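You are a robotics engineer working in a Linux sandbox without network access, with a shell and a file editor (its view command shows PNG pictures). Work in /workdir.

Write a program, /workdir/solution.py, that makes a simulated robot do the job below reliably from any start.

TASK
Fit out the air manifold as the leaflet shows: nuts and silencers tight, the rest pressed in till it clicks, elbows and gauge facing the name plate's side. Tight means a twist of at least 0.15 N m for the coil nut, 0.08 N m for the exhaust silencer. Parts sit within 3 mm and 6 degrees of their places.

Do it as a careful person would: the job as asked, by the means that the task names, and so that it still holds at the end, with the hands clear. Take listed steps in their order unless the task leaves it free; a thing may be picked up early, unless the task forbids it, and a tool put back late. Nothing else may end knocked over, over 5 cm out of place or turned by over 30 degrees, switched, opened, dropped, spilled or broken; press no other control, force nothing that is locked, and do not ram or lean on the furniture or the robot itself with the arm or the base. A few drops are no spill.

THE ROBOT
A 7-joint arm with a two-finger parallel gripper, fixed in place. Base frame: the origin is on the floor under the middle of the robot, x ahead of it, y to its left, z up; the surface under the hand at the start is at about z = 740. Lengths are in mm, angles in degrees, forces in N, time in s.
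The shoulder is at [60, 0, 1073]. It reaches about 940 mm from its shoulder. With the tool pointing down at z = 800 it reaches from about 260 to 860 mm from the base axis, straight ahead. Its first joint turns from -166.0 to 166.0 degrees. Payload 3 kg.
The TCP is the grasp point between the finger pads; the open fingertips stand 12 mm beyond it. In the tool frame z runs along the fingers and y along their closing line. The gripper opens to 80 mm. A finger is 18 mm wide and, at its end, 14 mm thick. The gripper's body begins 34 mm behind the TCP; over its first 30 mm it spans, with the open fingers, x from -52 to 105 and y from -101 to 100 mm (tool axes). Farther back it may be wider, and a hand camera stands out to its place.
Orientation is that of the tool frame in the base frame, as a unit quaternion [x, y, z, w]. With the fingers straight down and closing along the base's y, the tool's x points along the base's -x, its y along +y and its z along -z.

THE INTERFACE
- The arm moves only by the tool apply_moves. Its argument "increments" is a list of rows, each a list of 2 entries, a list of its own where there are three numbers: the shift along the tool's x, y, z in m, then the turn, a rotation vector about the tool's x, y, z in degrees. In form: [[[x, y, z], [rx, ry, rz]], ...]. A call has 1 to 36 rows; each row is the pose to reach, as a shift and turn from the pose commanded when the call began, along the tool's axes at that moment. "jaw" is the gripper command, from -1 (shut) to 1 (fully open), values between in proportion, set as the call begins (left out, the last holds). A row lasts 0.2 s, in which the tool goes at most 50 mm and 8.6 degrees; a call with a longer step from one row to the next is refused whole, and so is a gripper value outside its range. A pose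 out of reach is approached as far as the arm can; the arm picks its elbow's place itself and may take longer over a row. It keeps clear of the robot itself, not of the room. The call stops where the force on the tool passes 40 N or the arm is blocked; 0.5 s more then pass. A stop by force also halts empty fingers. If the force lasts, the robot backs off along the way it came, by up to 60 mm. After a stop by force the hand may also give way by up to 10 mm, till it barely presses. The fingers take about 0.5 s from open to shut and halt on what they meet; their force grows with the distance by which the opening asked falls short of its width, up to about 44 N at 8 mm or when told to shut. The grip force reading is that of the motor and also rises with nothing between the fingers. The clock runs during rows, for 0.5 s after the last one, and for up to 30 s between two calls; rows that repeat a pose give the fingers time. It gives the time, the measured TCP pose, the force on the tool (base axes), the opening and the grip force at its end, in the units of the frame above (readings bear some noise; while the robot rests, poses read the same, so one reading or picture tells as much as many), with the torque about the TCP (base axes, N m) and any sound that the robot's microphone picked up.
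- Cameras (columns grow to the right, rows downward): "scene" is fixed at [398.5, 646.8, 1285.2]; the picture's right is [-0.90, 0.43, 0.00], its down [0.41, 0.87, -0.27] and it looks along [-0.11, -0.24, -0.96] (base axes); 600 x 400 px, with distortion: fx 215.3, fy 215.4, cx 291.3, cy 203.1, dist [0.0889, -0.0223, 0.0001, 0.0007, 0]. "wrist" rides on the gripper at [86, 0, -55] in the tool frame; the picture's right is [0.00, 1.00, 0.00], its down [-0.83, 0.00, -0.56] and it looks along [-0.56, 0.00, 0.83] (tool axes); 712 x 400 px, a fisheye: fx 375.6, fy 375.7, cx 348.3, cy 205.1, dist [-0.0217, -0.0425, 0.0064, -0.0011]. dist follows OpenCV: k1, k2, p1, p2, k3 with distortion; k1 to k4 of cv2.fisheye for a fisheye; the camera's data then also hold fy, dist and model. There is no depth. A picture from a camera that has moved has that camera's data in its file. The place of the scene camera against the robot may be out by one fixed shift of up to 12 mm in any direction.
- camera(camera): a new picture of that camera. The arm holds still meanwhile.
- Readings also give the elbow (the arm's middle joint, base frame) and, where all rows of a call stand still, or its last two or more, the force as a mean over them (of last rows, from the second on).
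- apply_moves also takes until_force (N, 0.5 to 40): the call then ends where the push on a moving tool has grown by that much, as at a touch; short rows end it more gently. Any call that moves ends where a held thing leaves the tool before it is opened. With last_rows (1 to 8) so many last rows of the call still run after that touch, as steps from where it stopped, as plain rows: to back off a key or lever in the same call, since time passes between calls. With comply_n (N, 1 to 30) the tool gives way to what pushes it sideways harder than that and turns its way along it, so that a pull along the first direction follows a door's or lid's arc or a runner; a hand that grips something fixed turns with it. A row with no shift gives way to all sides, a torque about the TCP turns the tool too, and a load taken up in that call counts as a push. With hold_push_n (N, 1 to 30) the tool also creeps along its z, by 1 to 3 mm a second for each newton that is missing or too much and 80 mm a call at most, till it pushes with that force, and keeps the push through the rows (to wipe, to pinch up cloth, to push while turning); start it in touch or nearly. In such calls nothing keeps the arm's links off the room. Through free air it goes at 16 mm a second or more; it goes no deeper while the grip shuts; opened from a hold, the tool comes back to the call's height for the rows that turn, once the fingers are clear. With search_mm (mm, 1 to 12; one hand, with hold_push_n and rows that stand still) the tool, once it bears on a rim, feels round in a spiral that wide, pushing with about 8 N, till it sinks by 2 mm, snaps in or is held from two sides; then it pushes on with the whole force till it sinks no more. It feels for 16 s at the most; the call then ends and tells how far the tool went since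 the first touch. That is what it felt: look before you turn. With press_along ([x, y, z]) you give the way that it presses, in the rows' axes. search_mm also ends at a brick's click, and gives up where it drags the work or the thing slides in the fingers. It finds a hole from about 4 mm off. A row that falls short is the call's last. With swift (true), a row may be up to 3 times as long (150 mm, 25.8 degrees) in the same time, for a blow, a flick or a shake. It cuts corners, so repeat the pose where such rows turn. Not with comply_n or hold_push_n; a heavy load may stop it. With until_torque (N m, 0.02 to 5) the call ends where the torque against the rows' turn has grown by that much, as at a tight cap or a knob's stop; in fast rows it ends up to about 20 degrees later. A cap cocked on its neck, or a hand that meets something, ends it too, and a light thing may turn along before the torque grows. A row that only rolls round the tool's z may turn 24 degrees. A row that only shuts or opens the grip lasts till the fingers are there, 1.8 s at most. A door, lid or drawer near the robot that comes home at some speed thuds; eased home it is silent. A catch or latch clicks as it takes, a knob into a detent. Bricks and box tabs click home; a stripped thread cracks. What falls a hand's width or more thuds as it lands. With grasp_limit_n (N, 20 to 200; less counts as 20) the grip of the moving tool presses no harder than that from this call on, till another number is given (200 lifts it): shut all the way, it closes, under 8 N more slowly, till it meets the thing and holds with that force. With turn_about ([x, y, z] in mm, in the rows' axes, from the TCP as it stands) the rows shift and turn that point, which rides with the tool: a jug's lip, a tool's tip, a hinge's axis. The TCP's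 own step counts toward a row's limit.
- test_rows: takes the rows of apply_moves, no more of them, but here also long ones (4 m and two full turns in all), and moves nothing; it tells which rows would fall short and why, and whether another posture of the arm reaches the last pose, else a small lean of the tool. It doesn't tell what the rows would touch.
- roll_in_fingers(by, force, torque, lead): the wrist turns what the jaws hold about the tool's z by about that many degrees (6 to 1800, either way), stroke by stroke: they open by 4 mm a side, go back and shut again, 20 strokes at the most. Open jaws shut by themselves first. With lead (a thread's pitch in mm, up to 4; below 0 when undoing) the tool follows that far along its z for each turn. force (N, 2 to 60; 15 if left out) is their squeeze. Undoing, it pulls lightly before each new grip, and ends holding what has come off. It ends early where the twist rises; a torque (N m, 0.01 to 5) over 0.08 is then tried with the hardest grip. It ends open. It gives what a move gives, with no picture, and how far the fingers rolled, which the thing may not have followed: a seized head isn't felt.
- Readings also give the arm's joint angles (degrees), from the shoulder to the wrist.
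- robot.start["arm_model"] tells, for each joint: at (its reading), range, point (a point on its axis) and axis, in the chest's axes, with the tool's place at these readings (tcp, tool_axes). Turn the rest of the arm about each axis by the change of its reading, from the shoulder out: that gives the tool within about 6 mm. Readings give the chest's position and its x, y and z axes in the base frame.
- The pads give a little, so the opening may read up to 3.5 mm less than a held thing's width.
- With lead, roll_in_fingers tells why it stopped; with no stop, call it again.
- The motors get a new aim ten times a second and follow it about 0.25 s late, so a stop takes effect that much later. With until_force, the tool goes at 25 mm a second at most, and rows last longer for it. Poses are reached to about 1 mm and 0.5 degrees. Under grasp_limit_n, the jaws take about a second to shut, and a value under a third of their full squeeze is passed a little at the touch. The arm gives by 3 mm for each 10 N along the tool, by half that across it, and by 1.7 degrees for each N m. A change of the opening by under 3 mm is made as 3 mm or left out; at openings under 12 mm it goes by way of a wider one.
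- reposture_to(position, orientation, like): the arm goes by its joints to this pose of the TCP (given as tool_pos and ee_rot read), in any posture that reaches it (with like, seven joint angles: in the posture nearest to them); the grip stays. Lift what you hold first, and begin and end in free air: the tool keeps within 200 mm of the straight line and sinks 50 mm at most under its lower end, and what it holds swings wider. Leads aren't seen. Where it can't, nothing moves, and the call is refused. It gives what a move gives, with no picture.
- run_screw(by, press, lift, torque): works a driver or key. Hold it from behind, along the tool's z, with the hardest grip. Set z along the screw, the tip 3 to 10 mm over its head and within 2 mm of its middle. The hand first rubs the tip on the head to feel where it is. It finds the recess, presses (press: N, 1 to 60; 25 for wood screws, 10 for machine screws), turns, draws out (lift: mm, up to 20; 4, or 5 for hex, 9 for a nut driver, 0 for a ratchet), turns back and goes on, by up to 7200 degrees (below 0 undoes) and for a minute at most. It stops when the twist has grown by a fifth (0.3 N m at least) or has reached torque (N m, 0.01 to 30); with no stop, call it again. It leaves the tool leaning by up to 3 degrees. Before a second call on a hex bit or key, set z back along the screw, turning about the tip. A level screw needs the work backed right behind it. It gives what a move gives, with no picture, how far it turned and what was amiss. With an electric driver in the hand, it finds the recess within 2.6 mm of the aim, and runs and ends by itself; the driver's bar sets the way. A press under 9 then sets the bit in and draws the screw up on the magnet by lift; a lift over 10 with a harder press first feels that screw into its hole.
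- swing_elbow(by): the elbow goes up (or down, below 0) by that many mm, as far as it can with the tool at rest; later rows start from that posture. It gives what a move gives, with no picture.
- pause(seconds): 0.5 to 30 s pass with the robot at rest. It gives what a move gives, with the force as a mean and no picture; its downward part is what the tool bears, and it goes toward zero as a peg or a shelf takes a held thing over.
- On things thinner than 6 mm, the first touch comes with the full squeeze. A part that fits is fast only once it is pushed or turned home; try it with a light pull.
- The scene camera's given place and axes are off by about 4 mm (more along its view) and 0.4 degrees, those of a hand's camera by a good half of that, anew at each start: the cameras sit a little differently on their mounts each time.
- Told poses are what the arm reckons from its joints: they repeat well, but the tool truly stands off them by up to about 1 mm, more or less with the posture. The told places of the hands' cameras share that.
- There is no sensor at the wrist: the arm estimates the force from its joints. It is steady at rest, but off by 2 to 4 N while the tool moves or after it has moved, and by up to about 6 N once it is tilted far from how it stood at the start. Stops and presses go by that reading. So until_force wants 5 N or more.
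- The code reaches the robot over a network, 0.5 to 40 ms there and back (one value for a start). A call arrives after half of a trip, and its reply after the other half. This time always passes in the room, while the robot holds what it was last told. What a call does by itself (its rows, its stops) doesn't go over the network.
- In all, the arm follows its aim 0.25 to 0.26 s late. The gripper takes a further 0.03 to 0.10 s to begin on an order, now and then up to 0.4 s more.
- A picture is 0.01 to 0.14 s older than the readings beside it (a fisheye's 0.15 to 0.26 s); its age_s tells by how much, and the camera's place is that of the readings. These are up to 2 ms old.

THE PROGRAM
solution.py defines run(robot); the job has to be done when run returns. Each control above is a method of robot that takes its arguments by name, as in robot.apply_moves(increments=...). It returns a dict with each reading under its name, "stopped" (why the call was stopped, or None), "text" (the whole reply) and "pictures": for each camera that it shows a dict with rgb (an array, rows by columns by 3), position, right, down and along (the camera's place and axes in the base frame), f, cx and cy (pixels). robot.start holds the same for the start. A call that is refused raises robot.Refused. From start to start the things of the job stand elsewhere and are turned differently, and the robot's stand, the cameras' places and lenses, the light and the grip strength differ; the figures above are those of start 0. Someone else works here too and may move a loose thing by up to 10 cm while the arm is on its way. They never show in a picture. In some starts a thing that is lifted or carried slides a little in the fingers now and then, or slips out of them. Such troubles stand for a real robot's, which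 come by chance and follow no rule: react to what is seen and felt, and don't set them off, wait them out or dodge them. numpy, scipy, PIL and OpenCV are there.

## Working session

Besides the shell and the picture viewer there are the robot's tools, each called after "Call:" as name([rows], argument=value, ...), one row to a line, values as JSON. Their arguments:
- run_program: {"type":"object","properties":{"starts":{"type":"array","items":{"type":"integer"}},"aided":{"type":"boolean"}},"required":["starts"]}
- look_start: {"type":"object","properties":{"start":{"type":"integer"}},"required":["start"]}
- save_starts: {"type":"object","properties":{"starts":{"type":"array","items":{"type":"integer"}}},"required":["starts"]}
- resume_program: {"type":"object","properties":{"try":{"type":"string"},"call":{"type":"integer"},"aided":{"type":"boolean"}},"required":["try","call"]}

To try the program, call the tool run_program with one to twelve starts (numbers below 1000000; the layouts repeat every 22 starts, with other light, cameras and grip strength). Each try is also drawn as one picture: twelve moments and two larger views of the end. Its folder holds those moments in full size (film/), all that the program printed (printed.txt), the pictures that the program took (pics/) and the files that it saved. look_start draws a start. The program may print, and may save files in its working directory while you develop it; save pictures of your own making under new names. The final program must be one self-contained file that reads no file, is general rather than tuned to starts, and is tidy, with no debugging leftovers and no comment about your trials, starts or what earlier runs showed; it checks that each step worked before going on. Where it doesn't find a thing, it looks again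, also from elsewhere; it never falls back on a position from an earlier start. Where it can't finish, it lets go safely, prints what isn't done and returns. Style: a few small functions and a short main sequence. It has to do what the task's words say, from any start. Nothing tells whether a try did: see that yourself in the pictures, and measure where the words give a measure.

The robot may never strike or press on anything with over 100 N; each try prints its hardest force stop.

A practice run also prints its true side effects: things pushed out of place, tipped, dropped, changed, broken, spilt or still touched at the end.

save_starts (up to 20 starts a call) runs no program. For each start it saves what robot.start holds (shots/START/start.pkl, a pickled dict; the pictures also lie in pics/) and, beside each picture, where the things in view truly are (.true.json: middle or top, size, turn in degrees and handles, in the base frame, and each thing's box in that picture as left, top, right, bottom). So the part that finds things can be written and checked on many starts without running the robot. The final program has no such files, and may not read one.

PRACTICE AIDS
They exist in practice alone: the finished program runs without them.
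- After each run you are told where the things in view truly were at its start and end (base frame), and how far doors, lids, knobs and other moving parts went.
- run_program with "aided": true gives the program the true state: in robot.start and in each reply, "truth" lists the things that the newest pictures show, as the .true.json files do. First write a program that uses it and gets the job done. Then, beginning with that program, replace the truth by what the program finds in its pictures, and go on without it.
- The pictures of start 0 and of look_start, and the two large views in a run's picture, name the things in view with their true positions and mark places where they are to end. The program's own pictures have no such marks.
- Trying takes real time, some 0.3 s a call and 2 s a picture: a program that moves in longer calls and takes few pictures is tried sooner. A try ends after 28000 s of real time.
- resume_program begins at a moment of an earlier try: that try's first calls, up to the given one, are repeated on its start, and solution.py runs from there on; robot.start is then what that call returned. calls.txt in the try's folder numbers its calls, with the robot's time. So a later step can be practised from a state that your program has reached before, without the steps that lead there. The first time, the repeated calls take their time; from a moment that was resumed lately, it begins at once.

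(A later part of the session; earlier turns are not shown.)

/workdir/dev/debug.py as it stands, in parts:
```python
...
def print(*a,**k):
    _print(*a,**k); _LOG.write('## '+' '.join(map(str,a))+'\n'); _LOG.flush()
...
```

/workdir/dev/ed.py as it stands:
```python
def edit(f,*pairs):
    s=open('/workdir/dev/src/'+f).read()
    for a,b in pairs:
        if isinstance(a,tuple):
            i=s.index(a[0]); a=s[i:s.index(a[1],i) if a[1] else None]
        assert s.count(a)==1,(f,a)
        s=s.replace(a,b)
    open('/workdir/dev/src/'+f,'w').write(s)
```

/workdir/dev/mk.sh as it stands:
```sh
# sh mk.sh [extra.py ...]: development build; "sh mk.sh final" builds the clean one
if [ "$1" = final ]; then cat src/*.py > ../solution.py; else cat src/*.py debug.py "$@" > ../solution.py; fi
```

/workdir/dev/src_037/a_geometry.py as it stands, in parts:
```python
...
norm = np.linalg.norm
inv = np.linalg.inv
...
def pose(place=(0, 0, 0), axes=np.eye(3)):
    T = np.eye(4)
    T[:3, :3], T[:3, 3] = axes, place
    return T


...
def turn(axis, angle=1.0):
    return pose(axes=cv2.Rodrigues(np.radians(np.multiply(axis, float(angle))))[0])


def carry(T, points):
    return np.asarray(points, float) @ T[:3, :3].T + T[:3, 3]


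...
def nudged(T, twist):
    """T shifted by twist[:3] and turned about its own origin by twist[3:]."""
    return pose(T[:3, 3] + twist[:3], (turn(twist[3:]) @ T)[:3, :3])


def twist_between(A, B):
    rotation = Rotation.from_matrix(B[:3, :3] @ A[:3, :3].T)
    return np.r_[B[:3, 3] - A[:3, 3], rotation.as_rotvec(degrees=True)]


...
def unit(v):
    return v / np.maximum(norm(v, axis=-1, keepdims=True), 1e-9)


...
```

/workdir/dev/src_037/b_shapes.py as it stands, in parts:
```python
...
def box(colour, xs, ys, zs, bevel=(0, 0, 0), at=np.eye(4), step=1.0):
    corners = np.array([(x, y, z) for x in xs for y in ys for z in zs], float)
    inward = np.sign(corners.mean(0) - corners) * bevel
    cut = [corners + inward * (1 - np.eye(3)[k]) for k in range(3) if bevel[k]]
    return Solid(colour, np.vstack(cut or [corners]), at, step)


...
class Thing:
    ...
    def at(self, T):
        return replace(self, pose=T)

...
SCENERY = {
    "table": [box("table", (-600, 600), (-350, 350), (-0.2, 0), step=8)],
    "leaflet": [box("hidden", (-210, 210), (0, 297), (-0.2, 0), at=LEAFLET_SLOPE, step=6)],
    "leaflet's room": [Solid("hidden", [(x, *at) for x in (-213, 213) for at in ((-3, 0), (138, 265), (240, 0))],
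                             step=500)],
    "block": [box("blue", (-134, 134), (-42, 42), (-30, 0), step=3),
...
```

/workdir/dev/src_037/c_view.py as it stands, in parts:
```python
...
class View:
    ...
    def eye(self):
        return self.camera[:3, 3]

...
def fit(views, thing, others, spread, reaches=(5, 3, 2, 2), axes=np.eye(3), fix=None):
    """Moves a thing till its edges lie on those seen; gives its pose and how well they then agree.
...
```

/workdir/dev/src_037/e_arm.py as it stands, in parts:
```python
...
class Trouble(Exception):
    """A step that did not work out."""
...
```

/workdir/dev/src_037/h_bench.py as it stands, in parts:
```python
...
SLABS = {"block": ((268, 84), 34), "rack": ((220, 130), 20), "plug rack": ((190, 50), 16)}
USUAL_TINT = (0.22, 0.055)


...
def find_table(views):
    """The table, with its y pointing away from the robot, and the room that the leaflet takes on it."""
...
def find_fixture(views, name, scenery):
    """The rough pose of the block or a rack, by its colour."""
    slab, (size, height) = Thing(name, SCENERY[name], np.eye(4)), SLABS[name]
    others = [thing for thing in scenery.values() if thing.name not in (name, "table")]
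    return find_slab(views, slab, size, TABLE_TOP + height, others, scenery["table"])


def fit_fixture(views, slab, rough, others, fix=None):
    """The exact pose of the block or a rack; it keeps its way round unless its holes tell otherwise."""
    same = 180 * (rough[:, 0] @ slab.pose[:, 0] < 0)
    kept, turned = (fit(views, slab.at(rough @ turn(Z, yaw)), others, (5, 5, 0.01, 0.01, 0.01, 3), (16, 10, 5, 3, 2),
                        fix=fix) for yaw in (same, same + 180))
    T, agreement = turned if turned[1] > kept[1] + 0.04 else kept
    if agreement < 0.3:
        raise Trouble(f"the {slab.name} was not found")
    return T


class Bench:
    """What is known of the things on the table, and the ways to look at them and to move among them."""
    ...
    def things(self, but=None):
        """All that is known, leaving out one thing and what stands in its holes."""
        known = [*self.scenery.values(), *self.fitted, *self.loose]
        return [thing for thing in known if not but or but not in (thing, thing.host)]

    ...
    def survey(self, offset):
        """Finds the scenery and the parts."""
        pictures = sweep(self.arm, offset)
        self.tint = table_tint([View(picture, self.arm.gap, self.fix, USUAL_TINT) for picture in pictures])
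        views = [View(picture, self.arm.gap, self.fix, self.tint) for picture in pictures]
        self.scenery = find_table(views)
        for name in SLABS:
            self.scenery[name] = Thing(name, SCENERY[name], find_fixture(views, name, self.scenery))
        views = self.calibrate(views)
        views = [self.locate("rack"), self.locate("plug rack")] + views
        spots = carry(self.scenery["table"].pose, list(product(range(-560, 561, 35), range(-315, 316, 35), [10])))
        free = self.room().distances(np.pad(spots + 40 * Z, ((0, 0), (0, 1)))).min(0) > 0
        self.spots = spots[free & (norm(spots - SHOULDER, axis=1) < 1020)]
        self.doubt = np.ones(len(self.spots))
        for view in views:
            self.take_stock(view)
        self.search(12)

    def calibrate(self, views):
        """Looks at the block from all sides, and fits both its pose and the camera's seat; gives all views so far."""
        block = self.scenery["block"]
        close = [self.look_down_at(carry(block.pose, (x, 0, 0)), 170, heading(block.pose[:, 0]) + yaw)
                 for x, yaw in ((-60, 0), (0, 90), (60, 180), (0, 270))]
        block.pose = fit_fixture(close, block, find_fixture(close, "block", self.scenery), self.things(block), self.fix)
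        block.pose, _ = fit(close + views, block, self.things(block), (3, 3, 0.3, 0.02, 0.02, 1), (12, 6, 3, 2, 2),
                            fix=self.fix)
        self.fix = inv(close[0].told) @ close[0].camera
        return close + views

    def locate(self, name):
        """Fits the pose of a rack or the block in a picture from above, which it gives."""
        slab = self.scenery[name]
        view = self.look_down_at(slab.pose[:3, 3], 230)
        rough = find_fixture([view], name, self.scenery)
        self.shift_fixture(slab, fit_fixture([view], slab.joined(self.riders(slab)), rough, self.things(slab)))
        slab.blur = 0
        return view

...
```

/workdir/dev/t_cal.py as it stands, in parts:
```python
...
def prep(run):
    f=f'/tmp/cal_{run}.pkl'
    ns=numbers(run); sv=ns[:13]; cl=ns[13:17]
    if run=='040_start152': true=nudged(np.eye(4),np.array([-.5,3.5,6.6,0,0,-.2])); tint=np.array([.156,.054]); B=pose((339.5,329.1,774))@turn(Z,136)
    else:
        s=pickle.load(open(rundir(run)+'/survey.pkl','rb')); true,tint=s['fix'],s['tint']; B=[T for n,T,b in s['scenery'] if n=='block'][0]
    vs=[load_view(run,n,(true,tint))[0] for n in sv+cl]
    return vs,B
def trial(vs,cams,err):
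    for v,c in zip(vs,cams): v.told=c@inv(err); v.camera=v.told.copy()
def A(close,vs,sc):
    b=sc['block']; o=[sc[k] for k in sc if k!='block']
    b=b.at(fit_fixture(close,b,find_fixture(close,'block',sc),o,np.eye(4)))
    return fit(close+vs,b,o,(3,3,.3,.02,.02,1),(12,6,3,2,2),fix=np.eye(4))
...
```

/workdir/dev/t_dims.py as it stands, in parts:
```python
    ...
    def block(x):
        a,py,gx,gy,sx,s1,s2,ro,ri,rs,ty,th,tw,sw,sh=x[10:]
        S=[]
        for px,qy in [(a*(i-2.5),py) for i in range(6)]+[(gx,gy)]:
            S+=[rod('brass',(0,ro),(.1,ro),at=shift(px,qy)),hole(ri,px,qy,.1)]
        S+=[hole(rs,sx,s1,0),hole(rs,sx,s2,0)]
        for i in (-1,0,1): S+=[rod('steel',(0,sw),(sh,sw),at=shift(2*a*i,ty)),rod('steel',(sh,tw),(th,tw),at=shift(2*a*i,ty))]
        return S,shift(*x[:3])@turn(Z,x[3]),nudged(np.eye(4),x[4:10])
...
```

```bash
cd /workdir && grep -h -o -H "t[0-9.]* [a-z_<]* .*passed its limit at [0-9]* N" runs/0[2-4]*/log.txt | sed -E 's/runs\/([^/]*)\/log.txt:t[0-9.]* ([a-z_<]*) .*(gap [0-9.]*).*limit at/\1 \2 \3/' | cut -c1-100; sed -n 792,799p runs/040_start151/log.txt | cut -c1-130
```

```text
023_start95 push<press_home<seat_part gap 25.5 40 N
023_start96 move<insert<seat_part gap 21.8 40 N
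023_start97 push<press_home<seat_part gap 25.2 42 N
runs/023_start97/log.txt:t the tool's z of: [230.0, -360.0] | stops so far: 2, the hardest at 52 N |
026_start99 move<grip<take gap 18.1 40 N
026_start99 push<press_home<seat_part gap 25.2 44 N
027_start108 move<grip<let_go gap 25.2 40 N
029_start112 push<press_home<seat_part gap 25.5 40 N
029_start116 move<grip<take gap 23.4 40 N
029_start119 push<press_home<seat_part gap 25.4 55 N
033_start130 move<grip<take gap 0.0 48 N
033_start130 move<grip<take gap 0.0 43 N
034_start128 move<take<take gap 23.9 40 N
037_start136 move<go_straight<travel gap 0.0 40 N
037_start137 screw_tight<seat_part<fit_part gap 7.9 40 N
040_start151 push<press_home<seat_part gap 25.4 57 N
040_start153 move<take<take gap 23.9 40 N
040_start153 move<grip<take gap 22.4 40 N
642 t1971.2 move<insert<seat_part [453.7, 495.6, 822.3] F[-1.6, -0.6, 2.3] gap 25.1 q7 -0 joints allow a turn about the tool's z o
643 t1972.7 move<insert<seat_part [454.0, 496.0, 817.3] F[-1.4, -1.2, 3.6] gap 25.1 q7 0 joints allow a turn about the tool's z of
644 t1979.2 push<press_home<seat_part [453.7, 495.5, 816.0] F[-5.3, -3.2, 14.1] gap 25.1 q7 0 joints allow a turn about the tool's
645 t1981.3 push<press_home<seat_part [453.8, 495.4, 816.0] F[-7.1, -6.5, 20.4] gap 25.1 q7 0 joints allow a turn about the tool's
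646 t1987.9 push<press_home<seat_part [453.2, 495.3, 814.0] F[-3.0, -1.4, 13.6] gap 25.1 q7 1 joints allow a turn about the tool's
647 t1990.0 push<press_home<seat_part [453.3, 495.4, 813.5] F[-5.8, -4.0, 22.1] gap 25.1 q7 1 joints allow a turn about the tool's
648 t1996.5 push<press_home<seat_part [453.4, 495.4, 813.5] F[-3.0, -2.1, 11.6] gap 25.1 q7 1 joints allow a turn about the tool's
649 t1997.5 push<press_home<seat_part [453.6, 495.3, 809.5] F[-1.5, -0.4, 4.0] gap 25.4 q7 1 joints allow a turn about the tool's 
```

```bash
cd /workdir/dev && cp -r src src_040 && python3 - <<'E'
from ed import edit
edit('h_bench.py',
('''def fit_fixture(views, slab, rough, others, fix=None):''','''def fit_fixture(view, slab, rough, others):'''),
('''    kept, turned = (fit(views, slab.at(rough @ turn(Z, yaw)), others, (5, 5, 0.01, 0.01, 0.01, 3), (16, 10, 5, 3, 2),
                        fix=fix) for yaw in (same, same + 180))
''','''    kept, turned = (fit([view], slab.at(rough @ turn(Z, yaw)), others, ROUGHLY, (16, 10, 5, 3, 2))
                    for yaw in (same, same + 180))
'''),
('''USUAL_TINT = (0.22, 0.055)
''','''ROUGHLY = (5, 5, 0.01, 0.01, 0.01, 3)  # how far off a pose may be that was found by colour
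USUAL_TINT = (0.22, 0.055)
'''),
('''        block = self.scenery["block"]
        close = [''','''        block, fits = self.scenery["block"], []
        close = ['''),
('''        block.pose = fit_fixture(close, block, find_fixture(close, "block", self.scenery), self.things(block), self.fix)
        block.pose, _ = fit(close + views, block, self.things(block), (3, 3, 0.3, 0.02, 0.02, 1), (12, 6, 3, 2, 2),
                            fix=self.fix)
''','''        rough, others = find_fixture(close, "block", self.scenery), self.things(block)
        for yaw, *guess in product((0, 180), *[(-5, 0, 5)] * 3):
            T, agreement = fit(close, block.at(rough @ turn(Z, yaw)), others, ROUGHLY, (24, 16, 10, 5, 3, 2),
                               fix=pose(guess))
            fits.append((agreement, block.at(T), inv(close[0].told) @ close[0].camera))
        agreement, best, fix = max(fits, key=first)
        if agreement < 0.3:
            raise Trouble("the block was not found")
        block.pose, _ = fit(close + views, best, others, (3, 3, 0.3, 0.02, 0.02, 1), (12, 6, 3, 2, 2), fix=fix)
'''),
('fit_fixture([view], slab.joined','fit_fixture(view, slab.joined'))
E
grep -n "fit_fixture" src/*.py
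cat > t_cal2.py <<'E'
exec(open('t_cal.py').read().split('def A(')[0])
rng=np.random.default_rng(int(sys.argv[1][-3:].replace('t','')))
for run in sys.argv[1:]:
    vs,B=prep(run); cams=[v.camera.copy() for v in vs]; real=twist_between(np.eye(4),inv(vs[0].told)@cams[0])
    line=run
    for k in range(2):
        e=real if k==0 else np.r_[unit(rng.normal(size=3)*(1,1,1.5))*11,rng.normal(size=3)*.3]
        trial(vs,cams,nudged(np.eye(4),e)); b=Bench(None); t=time.time()
        try:
            b.scenery=find_table(vs[:13])
            for name in SLABS: b.scenery[name]=Thing(name,SCENERY[name],find_fixture(vs[:13],name,b.scenery))
            it=iter(vs[13:]); b.look_down_at=lambda *a:next(it); t=time.time()
            b.calibrate(vs[:13]); line+=' | %s d%.1f f%.1f %.0fs'%(e[:3],norm(twist_between(B,b.scenery['block'].pose)),norm((vs[0].camera-cams[0])[:3,3]),time.time()-t)
            if k: line+=' table %.0f leaflet %.0f'%tuple(norm((b.scenery[n].pose-old[n].pose)[:3,3]) for n in ('table','leaflet'))
            old=b.scenery
        except Trouble as x: line+=f' | {e[:3]} FAIL {x}'
    print(line,flush=True)
E
(python3 t_cal2.py 040_start152 040_start143 040_start144 040_start145 040_start146 040_start147 > /tmp/c1 & python3 t_cal2.py 040_start148 040_start149 040_start150 040_start151 040_start153 > /tmp/c2; wait); cat /tmp/c1 /tmp/c2
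```

```text
src/h_bench.py:48:def fit_fixture(view, slab, rough, others):
src/h_bench.py:155:        self.shift_fixture(slab, fit_fixture(view, slab.joined(self.riders(slab)), rough, self.things(slab)))
040_start148 | [1.5 2.8 2.3] d0.0 f0.0 17s | [ 0.6 -2.5 10.7] FAIL the block was not found
040_start149 | [-2.7  1.9 -0.4] d0.0 f0.0 15s | [-5.5 -8.3 -4.7] d0.0 f0.0 15s table 8 leaflet 15
040_start150 | [ 0.3  1.4 -2.1] d0.0 f0.0 15s | [10.3 -3.2  1.9] d0.0 f0.0 16s table 6 leaflet 7
040_start151 | [-1.4  0.3 -0.5] d0.0 f0.0 15s | [-7.2 -3.1  7.7] d0.0 f0.0 15s table 10 leaflet 8
040_start153 | [0.8 2.4 3.9] d0.0 f0.0 16s | [7.7 1.5 7.7] d0.0 f0.0 15s table 9 leaflet 7Traceback (most recent call last):
  File "/workdir/dev/t_cal2.py", line 14, in <module>
    if k: line+=' table %.0f leaflet %.0f'%tuple(norm((b.scenery[n].pose-old[n].pose)[:3,3]) for n in ('table','leaflet'))
                                           ~~~~~^^^^^^^^^^^^^^^^^^^^^^^^^^^^^^^^^^^^^^^^^^^^^^^^^^^^^^^^^^^^^^^^^^^^^^^^^^
  File "/workdir/dev/t_cal2.py", line 14, in <genexpr>
    if k: line+=' table %.0f leaflet %.0f'%tuple(norm((b.scenery[n].pose-old[n].pose)[:3,3]) for n in ('table','leaflet'))
                                                                         ^^^
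NameError: name 'old' is not defined. Did you mean: 'ord'?
```

```bash
cd /workdir/dev && cat > t_cal3.py <<'E'
exec(open('t_cal.py').read().split('def A(')[0])
for run,e in (('040_start152',(-.5,3.5,6.6)),('040_start148',(.6,-2.5,10.7)),('040_start151',(-1,5.2,7.3)),('040_start144',(.5,1.6,8.8)))[int(sys.argv[1])::2]:
    vs,B=prep(run); cams=[v.camera.copy() for v in vs]
    trial(vs,cams,pose(e)); sc=find_table(vs[:13]); close=vs[13:]
    b=Thing('block',SCENERY['block'],B); o=list(sc.values())
    for nm,V in (('close',close),('all',vs),('far',vs[:13])):
        trial(vs,cams,pose(e))
        rough=find_fixture(V,'block',sc); rough=rough@turn(Z,180*(rough[:,0]@B[:,0]<0))
        for spread,reaches in ((5,(24,16,10,5,3,2)),(5,(40,28,20,14,10,5,3,2))):
            out=[]
            for g in product((-5,0,5),repeat=3):
                T,a=fit(close,b.at(rough),o,(spread,spread,.01,.01,.01,3),reaches,fix=pose(g)); out.append(a)
            print(run,nm,carry(inv(B),rough[:3,3])[:2],len(reaches),'hits',sum(np.array(out)>.45),'best %.2f'%max(out),flush=True)
E
(python3 t_cal3.py 0 > /tmp/c1 & python3 t_cal3.py 1 > /tmp/c2; wait); cat /tmp/c1 /tmp/c2
```

```text
040_start152 close [9.5 0.7] 6 hits 0 best 0.30
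040_start152 close [9.5 0.7] 8 hits 14 best 0.58
040_start152 all [-6.8  1. ] 6 hits 9 best 0.59
040_start152 all [-6.8  1. ] 8 hits 24 best 0.58
040_start152 far [-2.8  5. ] 6 hits 5 best 0.58
040_start152 far [-2.8  5. ] 8 hits 21 best 0.58
040_start151 close [9.7 0.3] 6 hits 0 best 0.29
040_start151 close [9.7 0.3] 8 hits 16 best 0.58
040_start151 all [-6.3 -3.3] 6 hits 8 best 0.58
040_start151 all [-6.3 -3.3] 8 hits 18 best 0.58
040_start151 far [-2.3 -3.3] 6 hits 14 best 0.58
040_start151 far [-2.3 -3.3] 8 hits 21 best 0.58
040_start148 close [9.5 0.5] 6 hits 2 best 0.57
040_start148 close [9.5 0.5] 8 hits 23 best 0.57
040_start148 all [9.5 0.5] 6 hits 2 best 0.57
040_start148 all [9.5 0.5] 8 hits 23 best 0.57
040_start148 far [9.8 4.7] 6 hits 0 best 0.24
040_start148 far [9.8 4.7] 8 hits 15 best 0.57
040_start144 close [ 8.3 -2.3] 6 hits 9 best 0.59
040_start144 close [ 8.3 -2.3] 8 hits 25 best 0.59
040_start144 all [-7.7 -2.2] 6 hits 9 best 0.59
040_start144 all [-7.7 -2.2] 8 hits 26 best 0.59
040_start144 far [ 4.5 21.7] 6 hits 0 best 0.04
040_start144 far [ 4.5 21.7] 8 hits 0 best 0.04
```

```bash
cd /workdir/dev && python3 - <<'E'
from ed import edit
edit('h_bench.py',
('ROUGHLY, (24, 16, 10, 5, 3, 2),','ROUGHLY, (40, 28, 20, 14, 10, 5, 3, 2),'),
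('''        views = self.calibrate(views)
        views = [self.locate("rack"), self.locate("plug rack")] + views
''','''        close = self.calibrate(views)
        self.scenery.update(find_table(views))
        views = [self.locate("rack"), self.locate("plug rack")] + close + views
'''),
("the camera's seat; gives all views so far.","the camera's seat; gives the new views."),
('''        return close + views
''','''        return close
'''))
s=open('t_cal2.py').read()
s=s.replace("            if k: line","            b.scenery.update(find_table(vs[:13]))\n            if k: line").replace("range(2)","range(3)")
open('t_cal2.py','w').write(s)
E
(python3 t_cal2.py 040_start152 040_start143 040_start144 040_start145 040_start146  > /tmp/c1 & python3 t_cal2.py 040_start148 040_start149 040_start150 040_start151 040_start153 > /tmp/c2; wait); cat /tmp/c1 /tmp/c2
```

```text
Still running in the background as job /tmp/bash_jobs.1000/720ae8002386 (pid 4304).
```

```bash
cat /tmp/c1 /tmp/c2
```

```text
040_start152 | [-0.5  3.5  6.6] d0.3 f0.1 30s | [-7.  -0.3 -8.5] d0.3 f0.1 33s table 0 leaflet 0 | [ -1.  -10.8   1.6] d0.3 f0.1 28s table 0 leaflet 0
040_start143 | [ 0.3 -0.7 -0.5] d0.0 f0.0 32s | [ 2.7  9.3 -5.3] d0.0 f0.0 30s table 0 leaflet 0 | [-3.6  3.7 -9.7] d0.0 f0.0 28s table 0 leaflet 0
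040_start144 | [ 2.9 -0.1 -1.4] d0.0 f0.0 29s | [ 0.6  2.  10.8] d0.0 f0.0 28s table 0 leaflet 0 | [-3.3 -3.6 -9.9] d0.0 f0.0 25s table 0 leaflet 0
040_start145 | [-1.3 -1.2 -0.2] d0.0 f0.0 29s | [-5.4 -8.6  4.2] d0.0 f0.0 28s table 0 leaflet 0 | [-3.4 -8.2  6.5] d0.0 f0.0 29s table 0 leaflet 0
040_start146 | [-0.3 -3.8 -1.8] d0.0 f0.0 29s | [-2.7  5.  -9.4] d0.0 f0.0 26s table 0 leaflet 0 | [-7.5  2.3 -7.8] d0.0 f0.0 29s table 0 leaflet 0
040_start148 | [1.5 2.8 2.3] d0.0 f0.0 31s | [ 0.6 -2.5 10.7] d0.0 f0.0 33s table 0 leaflet 0 | [-5.5 -8.3 -4.7] d0.0 f0.0 34s table 0 leaflet 0
040_start149 | [-2.7  1.9 -0.4] d0.0 f0.0 28s | [10.3 -3.2  1.9] d0.0 f0.0 29s table 0 leaflet 0 | [-7.2 -3.1  7.7] d0.0 f0.0 28s table 0 leaflet 0
040_start150 | [ 0.3  1.4 -2.1] d0.0 f0.0 28s | [7.7 1.5 7.7] d0.0 f0.0 28s table 0 leaflet 0 | [-1.   9.3 -5.7] d0.0 f0.0 30s table 0 leaflet 0
040_start151 | [-1.4  0.3 -0.5] d0.0 f0.0 30s | [-1.3  6.3  8.9] d8.0 f5.1 30s table 12 leaflet 12 | [ 6.2 -8.3 -3.8] d0.0 f0.0 28s table 12 leaflet 12
040_start153 | [0.8 2.4 3.9] d0.0 f0.0 28s | [-1.1 -5.4 -9.5] d0.0 f0.0 24s table 0 leaflet 0 | [ 4.4  8.3 -5.8] d0.0 f0.0 28s table 0 leaflet 0
```

```bash
cd /workdir && for f in runs/0[2-4]*/log.txt; do grep "fit <genexpr> block" $f | head -2 | sed 's/.*agree //' | sort | tail -1; done | sort | uniq -c | tr '\n' ';'; cat dev/src/d_parts.py dev/src/f_room.py
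```

```text
      1 0.14;      1 0.51;      1 0.53;      3 0.54;      3 0.55;      9 0.56;     11 0.57;     10 0.58;     15 0.59;      6 0.60;      2 0.61;      2 0.62;# ---------------------------------------------------------------- finding the parts

SHARP = 260  # from within this distance a part is made out well enough to plan on


def resting(kind, down, yaw, place):
    """A part that rests with a side down and its middle over a place."""
    axis = np.cross(down, -Z)
    tipped = turn(unit(axis) if norm(axis) > 1e-6 else X, angle_between(np.array(down), -Z))
    part = Thing(kind, SHAPES[kind], turn(Z, yaw) @ tipped)
    return part.at(pose(place - np.r_[part.centre()[:2], part.corners()[:, 2].min()]) @ part.pose)


def blobs(view, others):
    """Patches of the parts' colours that nothing known explains: the area, and the place on the floor beneath."""
    pixels = view.pixels(2)
    rays, alike = view.rays(pixels), view.likeness(pixels)
    depth, colour = view.trace([thing for thing in others if thing.name in SCENERY], rays)
    bare = np.isinf(view.trace([thing for thing in others if thing.name in SHAPES], rays)[0])
    depth, rim = np.minimum(depth, 2000), np.ones((5, 5))
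    usable = cv2.erode(np.uint8(view.shows(pixels) & bare & (colour < len(COLOURS)) & (depth < 520)), rim) > 0
    expected = np.max([alike[k] * cv2.dilate(np.uint8(colour == k), rim) for k in range(len(COLOURS))], 0)
    for name in ("black", "white", "grey", "brass", "bronze", "red"):
        _, labels = cv2.connectedComponents(np.uint8(usable & (alike[NAMES.index(name)] - expected > 0.3)))
        areas = np.bincount(labels.ravel(), (depth.ravel() * 2 / view.focal[0]) ** 2)
        for k in np.flatnonzero(areas[1:] > 90) + 1:
            blob = labels == k
            floor, ray = view.eye[2] + np.median(depth[blob] * rays[blob, 2]), rays[blob].mean(0)
            if ray[2] < -0.35:
                yield areas[k], np.r_[(view.eye + ray * (floor + 12 - view.eye[2]) / ray[2])[:2], floor]


def guesses(patch, place, wanted):
    """The likeliest parts and ways of resting near a place, by their colours alone, each with a weight."""
    found = []
    for kind, (usual, rare) in RESTS.items():
        odds = 1.0 if kind in wanted else 0.7
        for weight, rest in [(odds, rest) for rest in usual] + [(0.9 * odds, rest) for rest in rare]:
            scores = np.array([patch.match(resting(kind, rest, yaw, place), 16)[0] for yaw in range(0, 360, 30)])
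            peaks = np.flatnonzero((scores >= np.roll(scores, 1)) & (scores >= np.roll(scores, -1)))
            found += [(scores[k] * weight, weight, kind, rest, 30 * k) for k in peaks[np.argsort(-scores[peaks])][:4]]
    for _, weight, kind, rest, yaw in sorted(found, key=first, reverse=True)[:14]:
        finer = (patch.match(resting(kind, rest, yaw + by, place), 16) for by in range(-18, 19, 6))
        yield weight, max(finer, key=first)[1]


def wrong_face(view, gauge):
    """Whether a gauge turns its other face to the camera: the dial bears print, the back may shine but is blank."""
    towards, steps = unit(carry(inv(gauge.pose), view.eye) - 33 * Z)[1], np.arange(-11, 12.0)
    face = np.stack(np.broadcast_arrays(steps, 10 * np.sign(towards), 33 + steps[:, None]), -1)
    pixels = view.project(carry(gauge.pose, face))
    grey = sample(view.rgb, pixels).mean(-1)
    printed = np.median(abs(grey - cv2.GaussianBlur(grey, (0, 0), 2.5))) > 2.2
    return view.shows(pixels).all() and abs(towards) > 0.4 and printed == (towards > 0)


def blur_of(view, part, share):
    return max(norm(part.centre() - view.eye), 200) / max(share, 0.01) ** 2


def make_out(view, place, others, known=None):
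    """The part near a place that colours and edges bear out best, if any; a part known to be there counts for more."""
    patch, verdicts = Patch(view, place + 12 * Z, 50, others), []
    trusted = known and np.isfinite(known.blur)
    favoured = [(1 + 50 / max(known.blur, 200) + known.doubts ** 2 / 8, known)] if trusted else []
    wanted = COUNTS - Counter(thing.name for thing in others if thing.host and thing.host.name == "block")
    for weight, part in [*favoured, *guesses(patch, place, wanted)]:
        spread = (1, 1, 2, 2, 2, 6) if part.host else (2, 2, 0.01, 0.01, 0.01, 6)
        T, agreement = fit([view], part, others, spread, (6, 4, 2, 2))
        gain, share, area = patch.presence(part.at(T))
        edges = len(outline(view, part.at(T), others)[0]) * (agreement - 0.3)
        if part.name == "gauge" and wrong_face(view, part.at(T)):
            weight /= 2
        borne_out = share > 0.5 and (gain + agreement > 0.45 if part is known else gain > 0.35)
        verdicts.append((weight * (gain * area + 8 * edges), part, T, share, borne_out))
    _, part, T, share, borne_out = max(verdicts, key=first)
    if not borne_out:
        return None
    part.doubts = known.doubts + (part is not known) * (known.blur < SHARP) if known else 0
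    part.pose, part.blur = T, min(part.blur if part is known else np.inf, blur_of(view, part, share))
    return part


def find_parts(view, others):
    """The parts that a picture shows beside the things already known."""
    parts = []
    for _, place in sorted(blobs(view, others), key=first, reverse=True):
        if np.isinf(view.trace(parts, unit(place + 12 * Z - view.eye))[0]):
            parts += filter(None, [make_out(view, place, others + parts)])
    return parts


# ---------------------------------------------------------------- keeping clear

def spaced(a, b, step):
    return np.linspace(a, b, int(np.abs(np.subtract(b, a)).max() / step) + 2)


def shell(step, *levels):
    """Points (x, y, z, radius) over a piece of the hand; each level is a rectangle (z, x0, x1, y0, y1)."""
    return np.array([(x, y, z, 0) for a, b in zip(levels, levels[1:]) for z, x0, x1, y0, y1 in spaced(a, b, step)
                     for x in spaced(x0, x1, step) for y in spaced(y0, y1, step)
                     if z == levels[0][0] or x in (x0, x1) or y in (y0, y1)])


FINGER_POINTS = shell(5, (12, -9, 9, 0, 14.5), (-6, -9, 9, 0, 16.5), (-21, -10, 10, 5, 26), (-34, -10, 10, 10, 26))
HAND_POINTS = np.vstack([shell(8, (-34, -17, 17, -102, 102), (-55, -25, 25, -102, 102), (-110, -25, 25, -102, 102)),
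                         shell(8, (-47, -52, -25, -17, 17), (-85, -52, -25, -17, 17)),
                         shell(8, (-52, 75, 110, -16, 16), (-85, 25, 110, -16, 16)),
                         [(0, 0, z, 47) for z in range(-150, -291, -35)], [(0, -60, -150, 35)]])
ARM_POINTS = np.array([(0, 0, 0, 55), (0, -80, 0, 55)] + [(0, -80, z, 45) for z in (-60, -120, -180)]
                      + [(0, 0, z, 60) for z in (-240, -300, -384)], float)
FACES = np.array([turn(Z, a)[:3, 0] for a in range(0, 360, 30)] + [Z, LEAFLET_SLOPE[:3, 2]])
SURROUNDINGS = [box("room", (-1500, 1500), (360, 1500), (-100, 1500), step=999),
                box("room", (-1500, -610), (-350, 360), (-100, 60), step=999),
                box("room", (610, 1500), (-350, 360), (-100, 60), step=999)]


class Room:
    """Things as upright prisms, so that whatever is clear of them can go straight up."""

    def __init__(self, things):
        planes, self.costs = [], {}
        for thing in things:
            level = thing.pose[:3, np.argmin(abs(thing.pose[2, :3]).round(1))]
            faces = FACES @ turn(Z, heading(level))[:3, :3].T
            planes += [np.c_[faces, -(carry(thing.pose, solid.corners) @ faces.T).max(0)]
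                       for solid in thing.solids if np.ptp(solid.corners, axis=0).min() > 1]
        self.planes = np.array(planes)

    def distances(self, points):
        """For each prism that may be near, how far each of these points (x, y, z, radius) is from it."""
        low, high = (points[:, :3] - points[:, 3:]).min(0), (points[:, :3] + points[:, 3:]).max(0)
        normals, offsets = self.planes[..., :3], self.planes[..., 3]
        near = self.planes[(np.minimum(normals * low, normals * high).sum(2) + offsets).max(1) < 130]
        return (near[..., :3] @ points[:, :3].T + near[..., 3:]).max(1) - points[:, 3]

    def gaps(self, joints, opening, load=None):
        """How far the arm in a posture stays from the table and from each thing near it."""
        wrist, tool = links(joints)
        finger = FINGER_POINTS + (0, opening / 2, 0, 0)
        carried = [] if load is None else [np.pad(load, ((0, 0), (0, 1)))]
        hand = np.vstack([HAND_POINTS, finger, finger * (1, -1, 1, 1), *carried])
        points = np.vstack([np.c_[carry(T, p[:, :3]), p[:, 3]] for T, p in ((tool, hand), (wrist, ARM_POINTS))])
        height = points[:, 2] - points[:, 3] - TABLE_TOP
        return np.r_[height.min(), self.distances(points).min(1)]

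    def cost(self, tool, opening):
        """How awkward and how cramped a tool pose is; infinite if it can't be had."""
        key = (tool.round(2) + 0.0).tobytes(), opening
        if key not in self.costs:
            q = posture(tool)
            gaps = np.zeros(1) if q is None else self.gaps(q, opening)
            self.costs[key] = strain(q) + 6 * np.exp(-gaps / 3).sum() if gaps.min() > 1 else np.inf
        return self.costs[key]

    def admits(self, tool, opening):
        """Whether a tool pose can be had at all, however narrowly."""
        q = posture(tool)
        return q is not None and self.gaps(q, opening).min() > 0.3

    def is_open(self, joints, opening, load=None, margin=15):
        """Whether the arm may swing through a posture: well off all things, and above any part lying unseen."""
        gaps = self.gaps(joints, opening, load)
        return gaps.min() > margin and gaps[0] > 23 + margin

    def open_above(self, joints, level, opening, load=None):
        """The lowest open posture with the tool straight above where it is at these joint angles, from a level on."""
        tool = links(joints)[1]
        for rise in np.arange(max(level - tool[2, 3], 0), 400, 10):
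            q = joints if rise < 5 else posture(raised(tool, rise), joints)
            if q is not None and self.is_open(q, opening, load, 15 if rise < 5 else 20):
                return q
        raise Trouble("there is no room above the hand")

    def way(self, joints, goal, opening, load, wary):
        """Postures to swing through from above the arm's place to above another posture, as low as is safe.

        A wary way leads high and past a drawn-in posture."""
        for retract, level in product((True,), (890, 940)) if wary else product((False, True), (0, 850, 890, 940)):
            ends = [self.open_above(q, level, opening, load) for q in (joints, goal)]
            homes = [np.r_[heading(links(q)[1][:3, 3] - SHOULDER), -12, 0, 141, 0, 51, q[6]] for q in ends]
            way = [ends[0], *(homes if retract else ()), ends[1]]
            if all(self.is_open(q, opening, load) for a, b in zip(way, way[1:]) for q in spaced(a, b, 2)):
                return way
        raise Trouble("there is no free way for the arm")
```

```bash
cd /workdir/dev && python3 - <<'E'
from ed import edit
edit('h_bench.py',('''        if agreement < 0.3:
            raise Trouble("the block was not found")''','''        if agreement < 0.4:
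            raise Trouble("the block was not found")'''))
E
awk 'length>120' src/*.py; sh mk.sh && python3 -c "import ast;ast.parse(open('../solution.py').read())"
```

```text
(no output)
```

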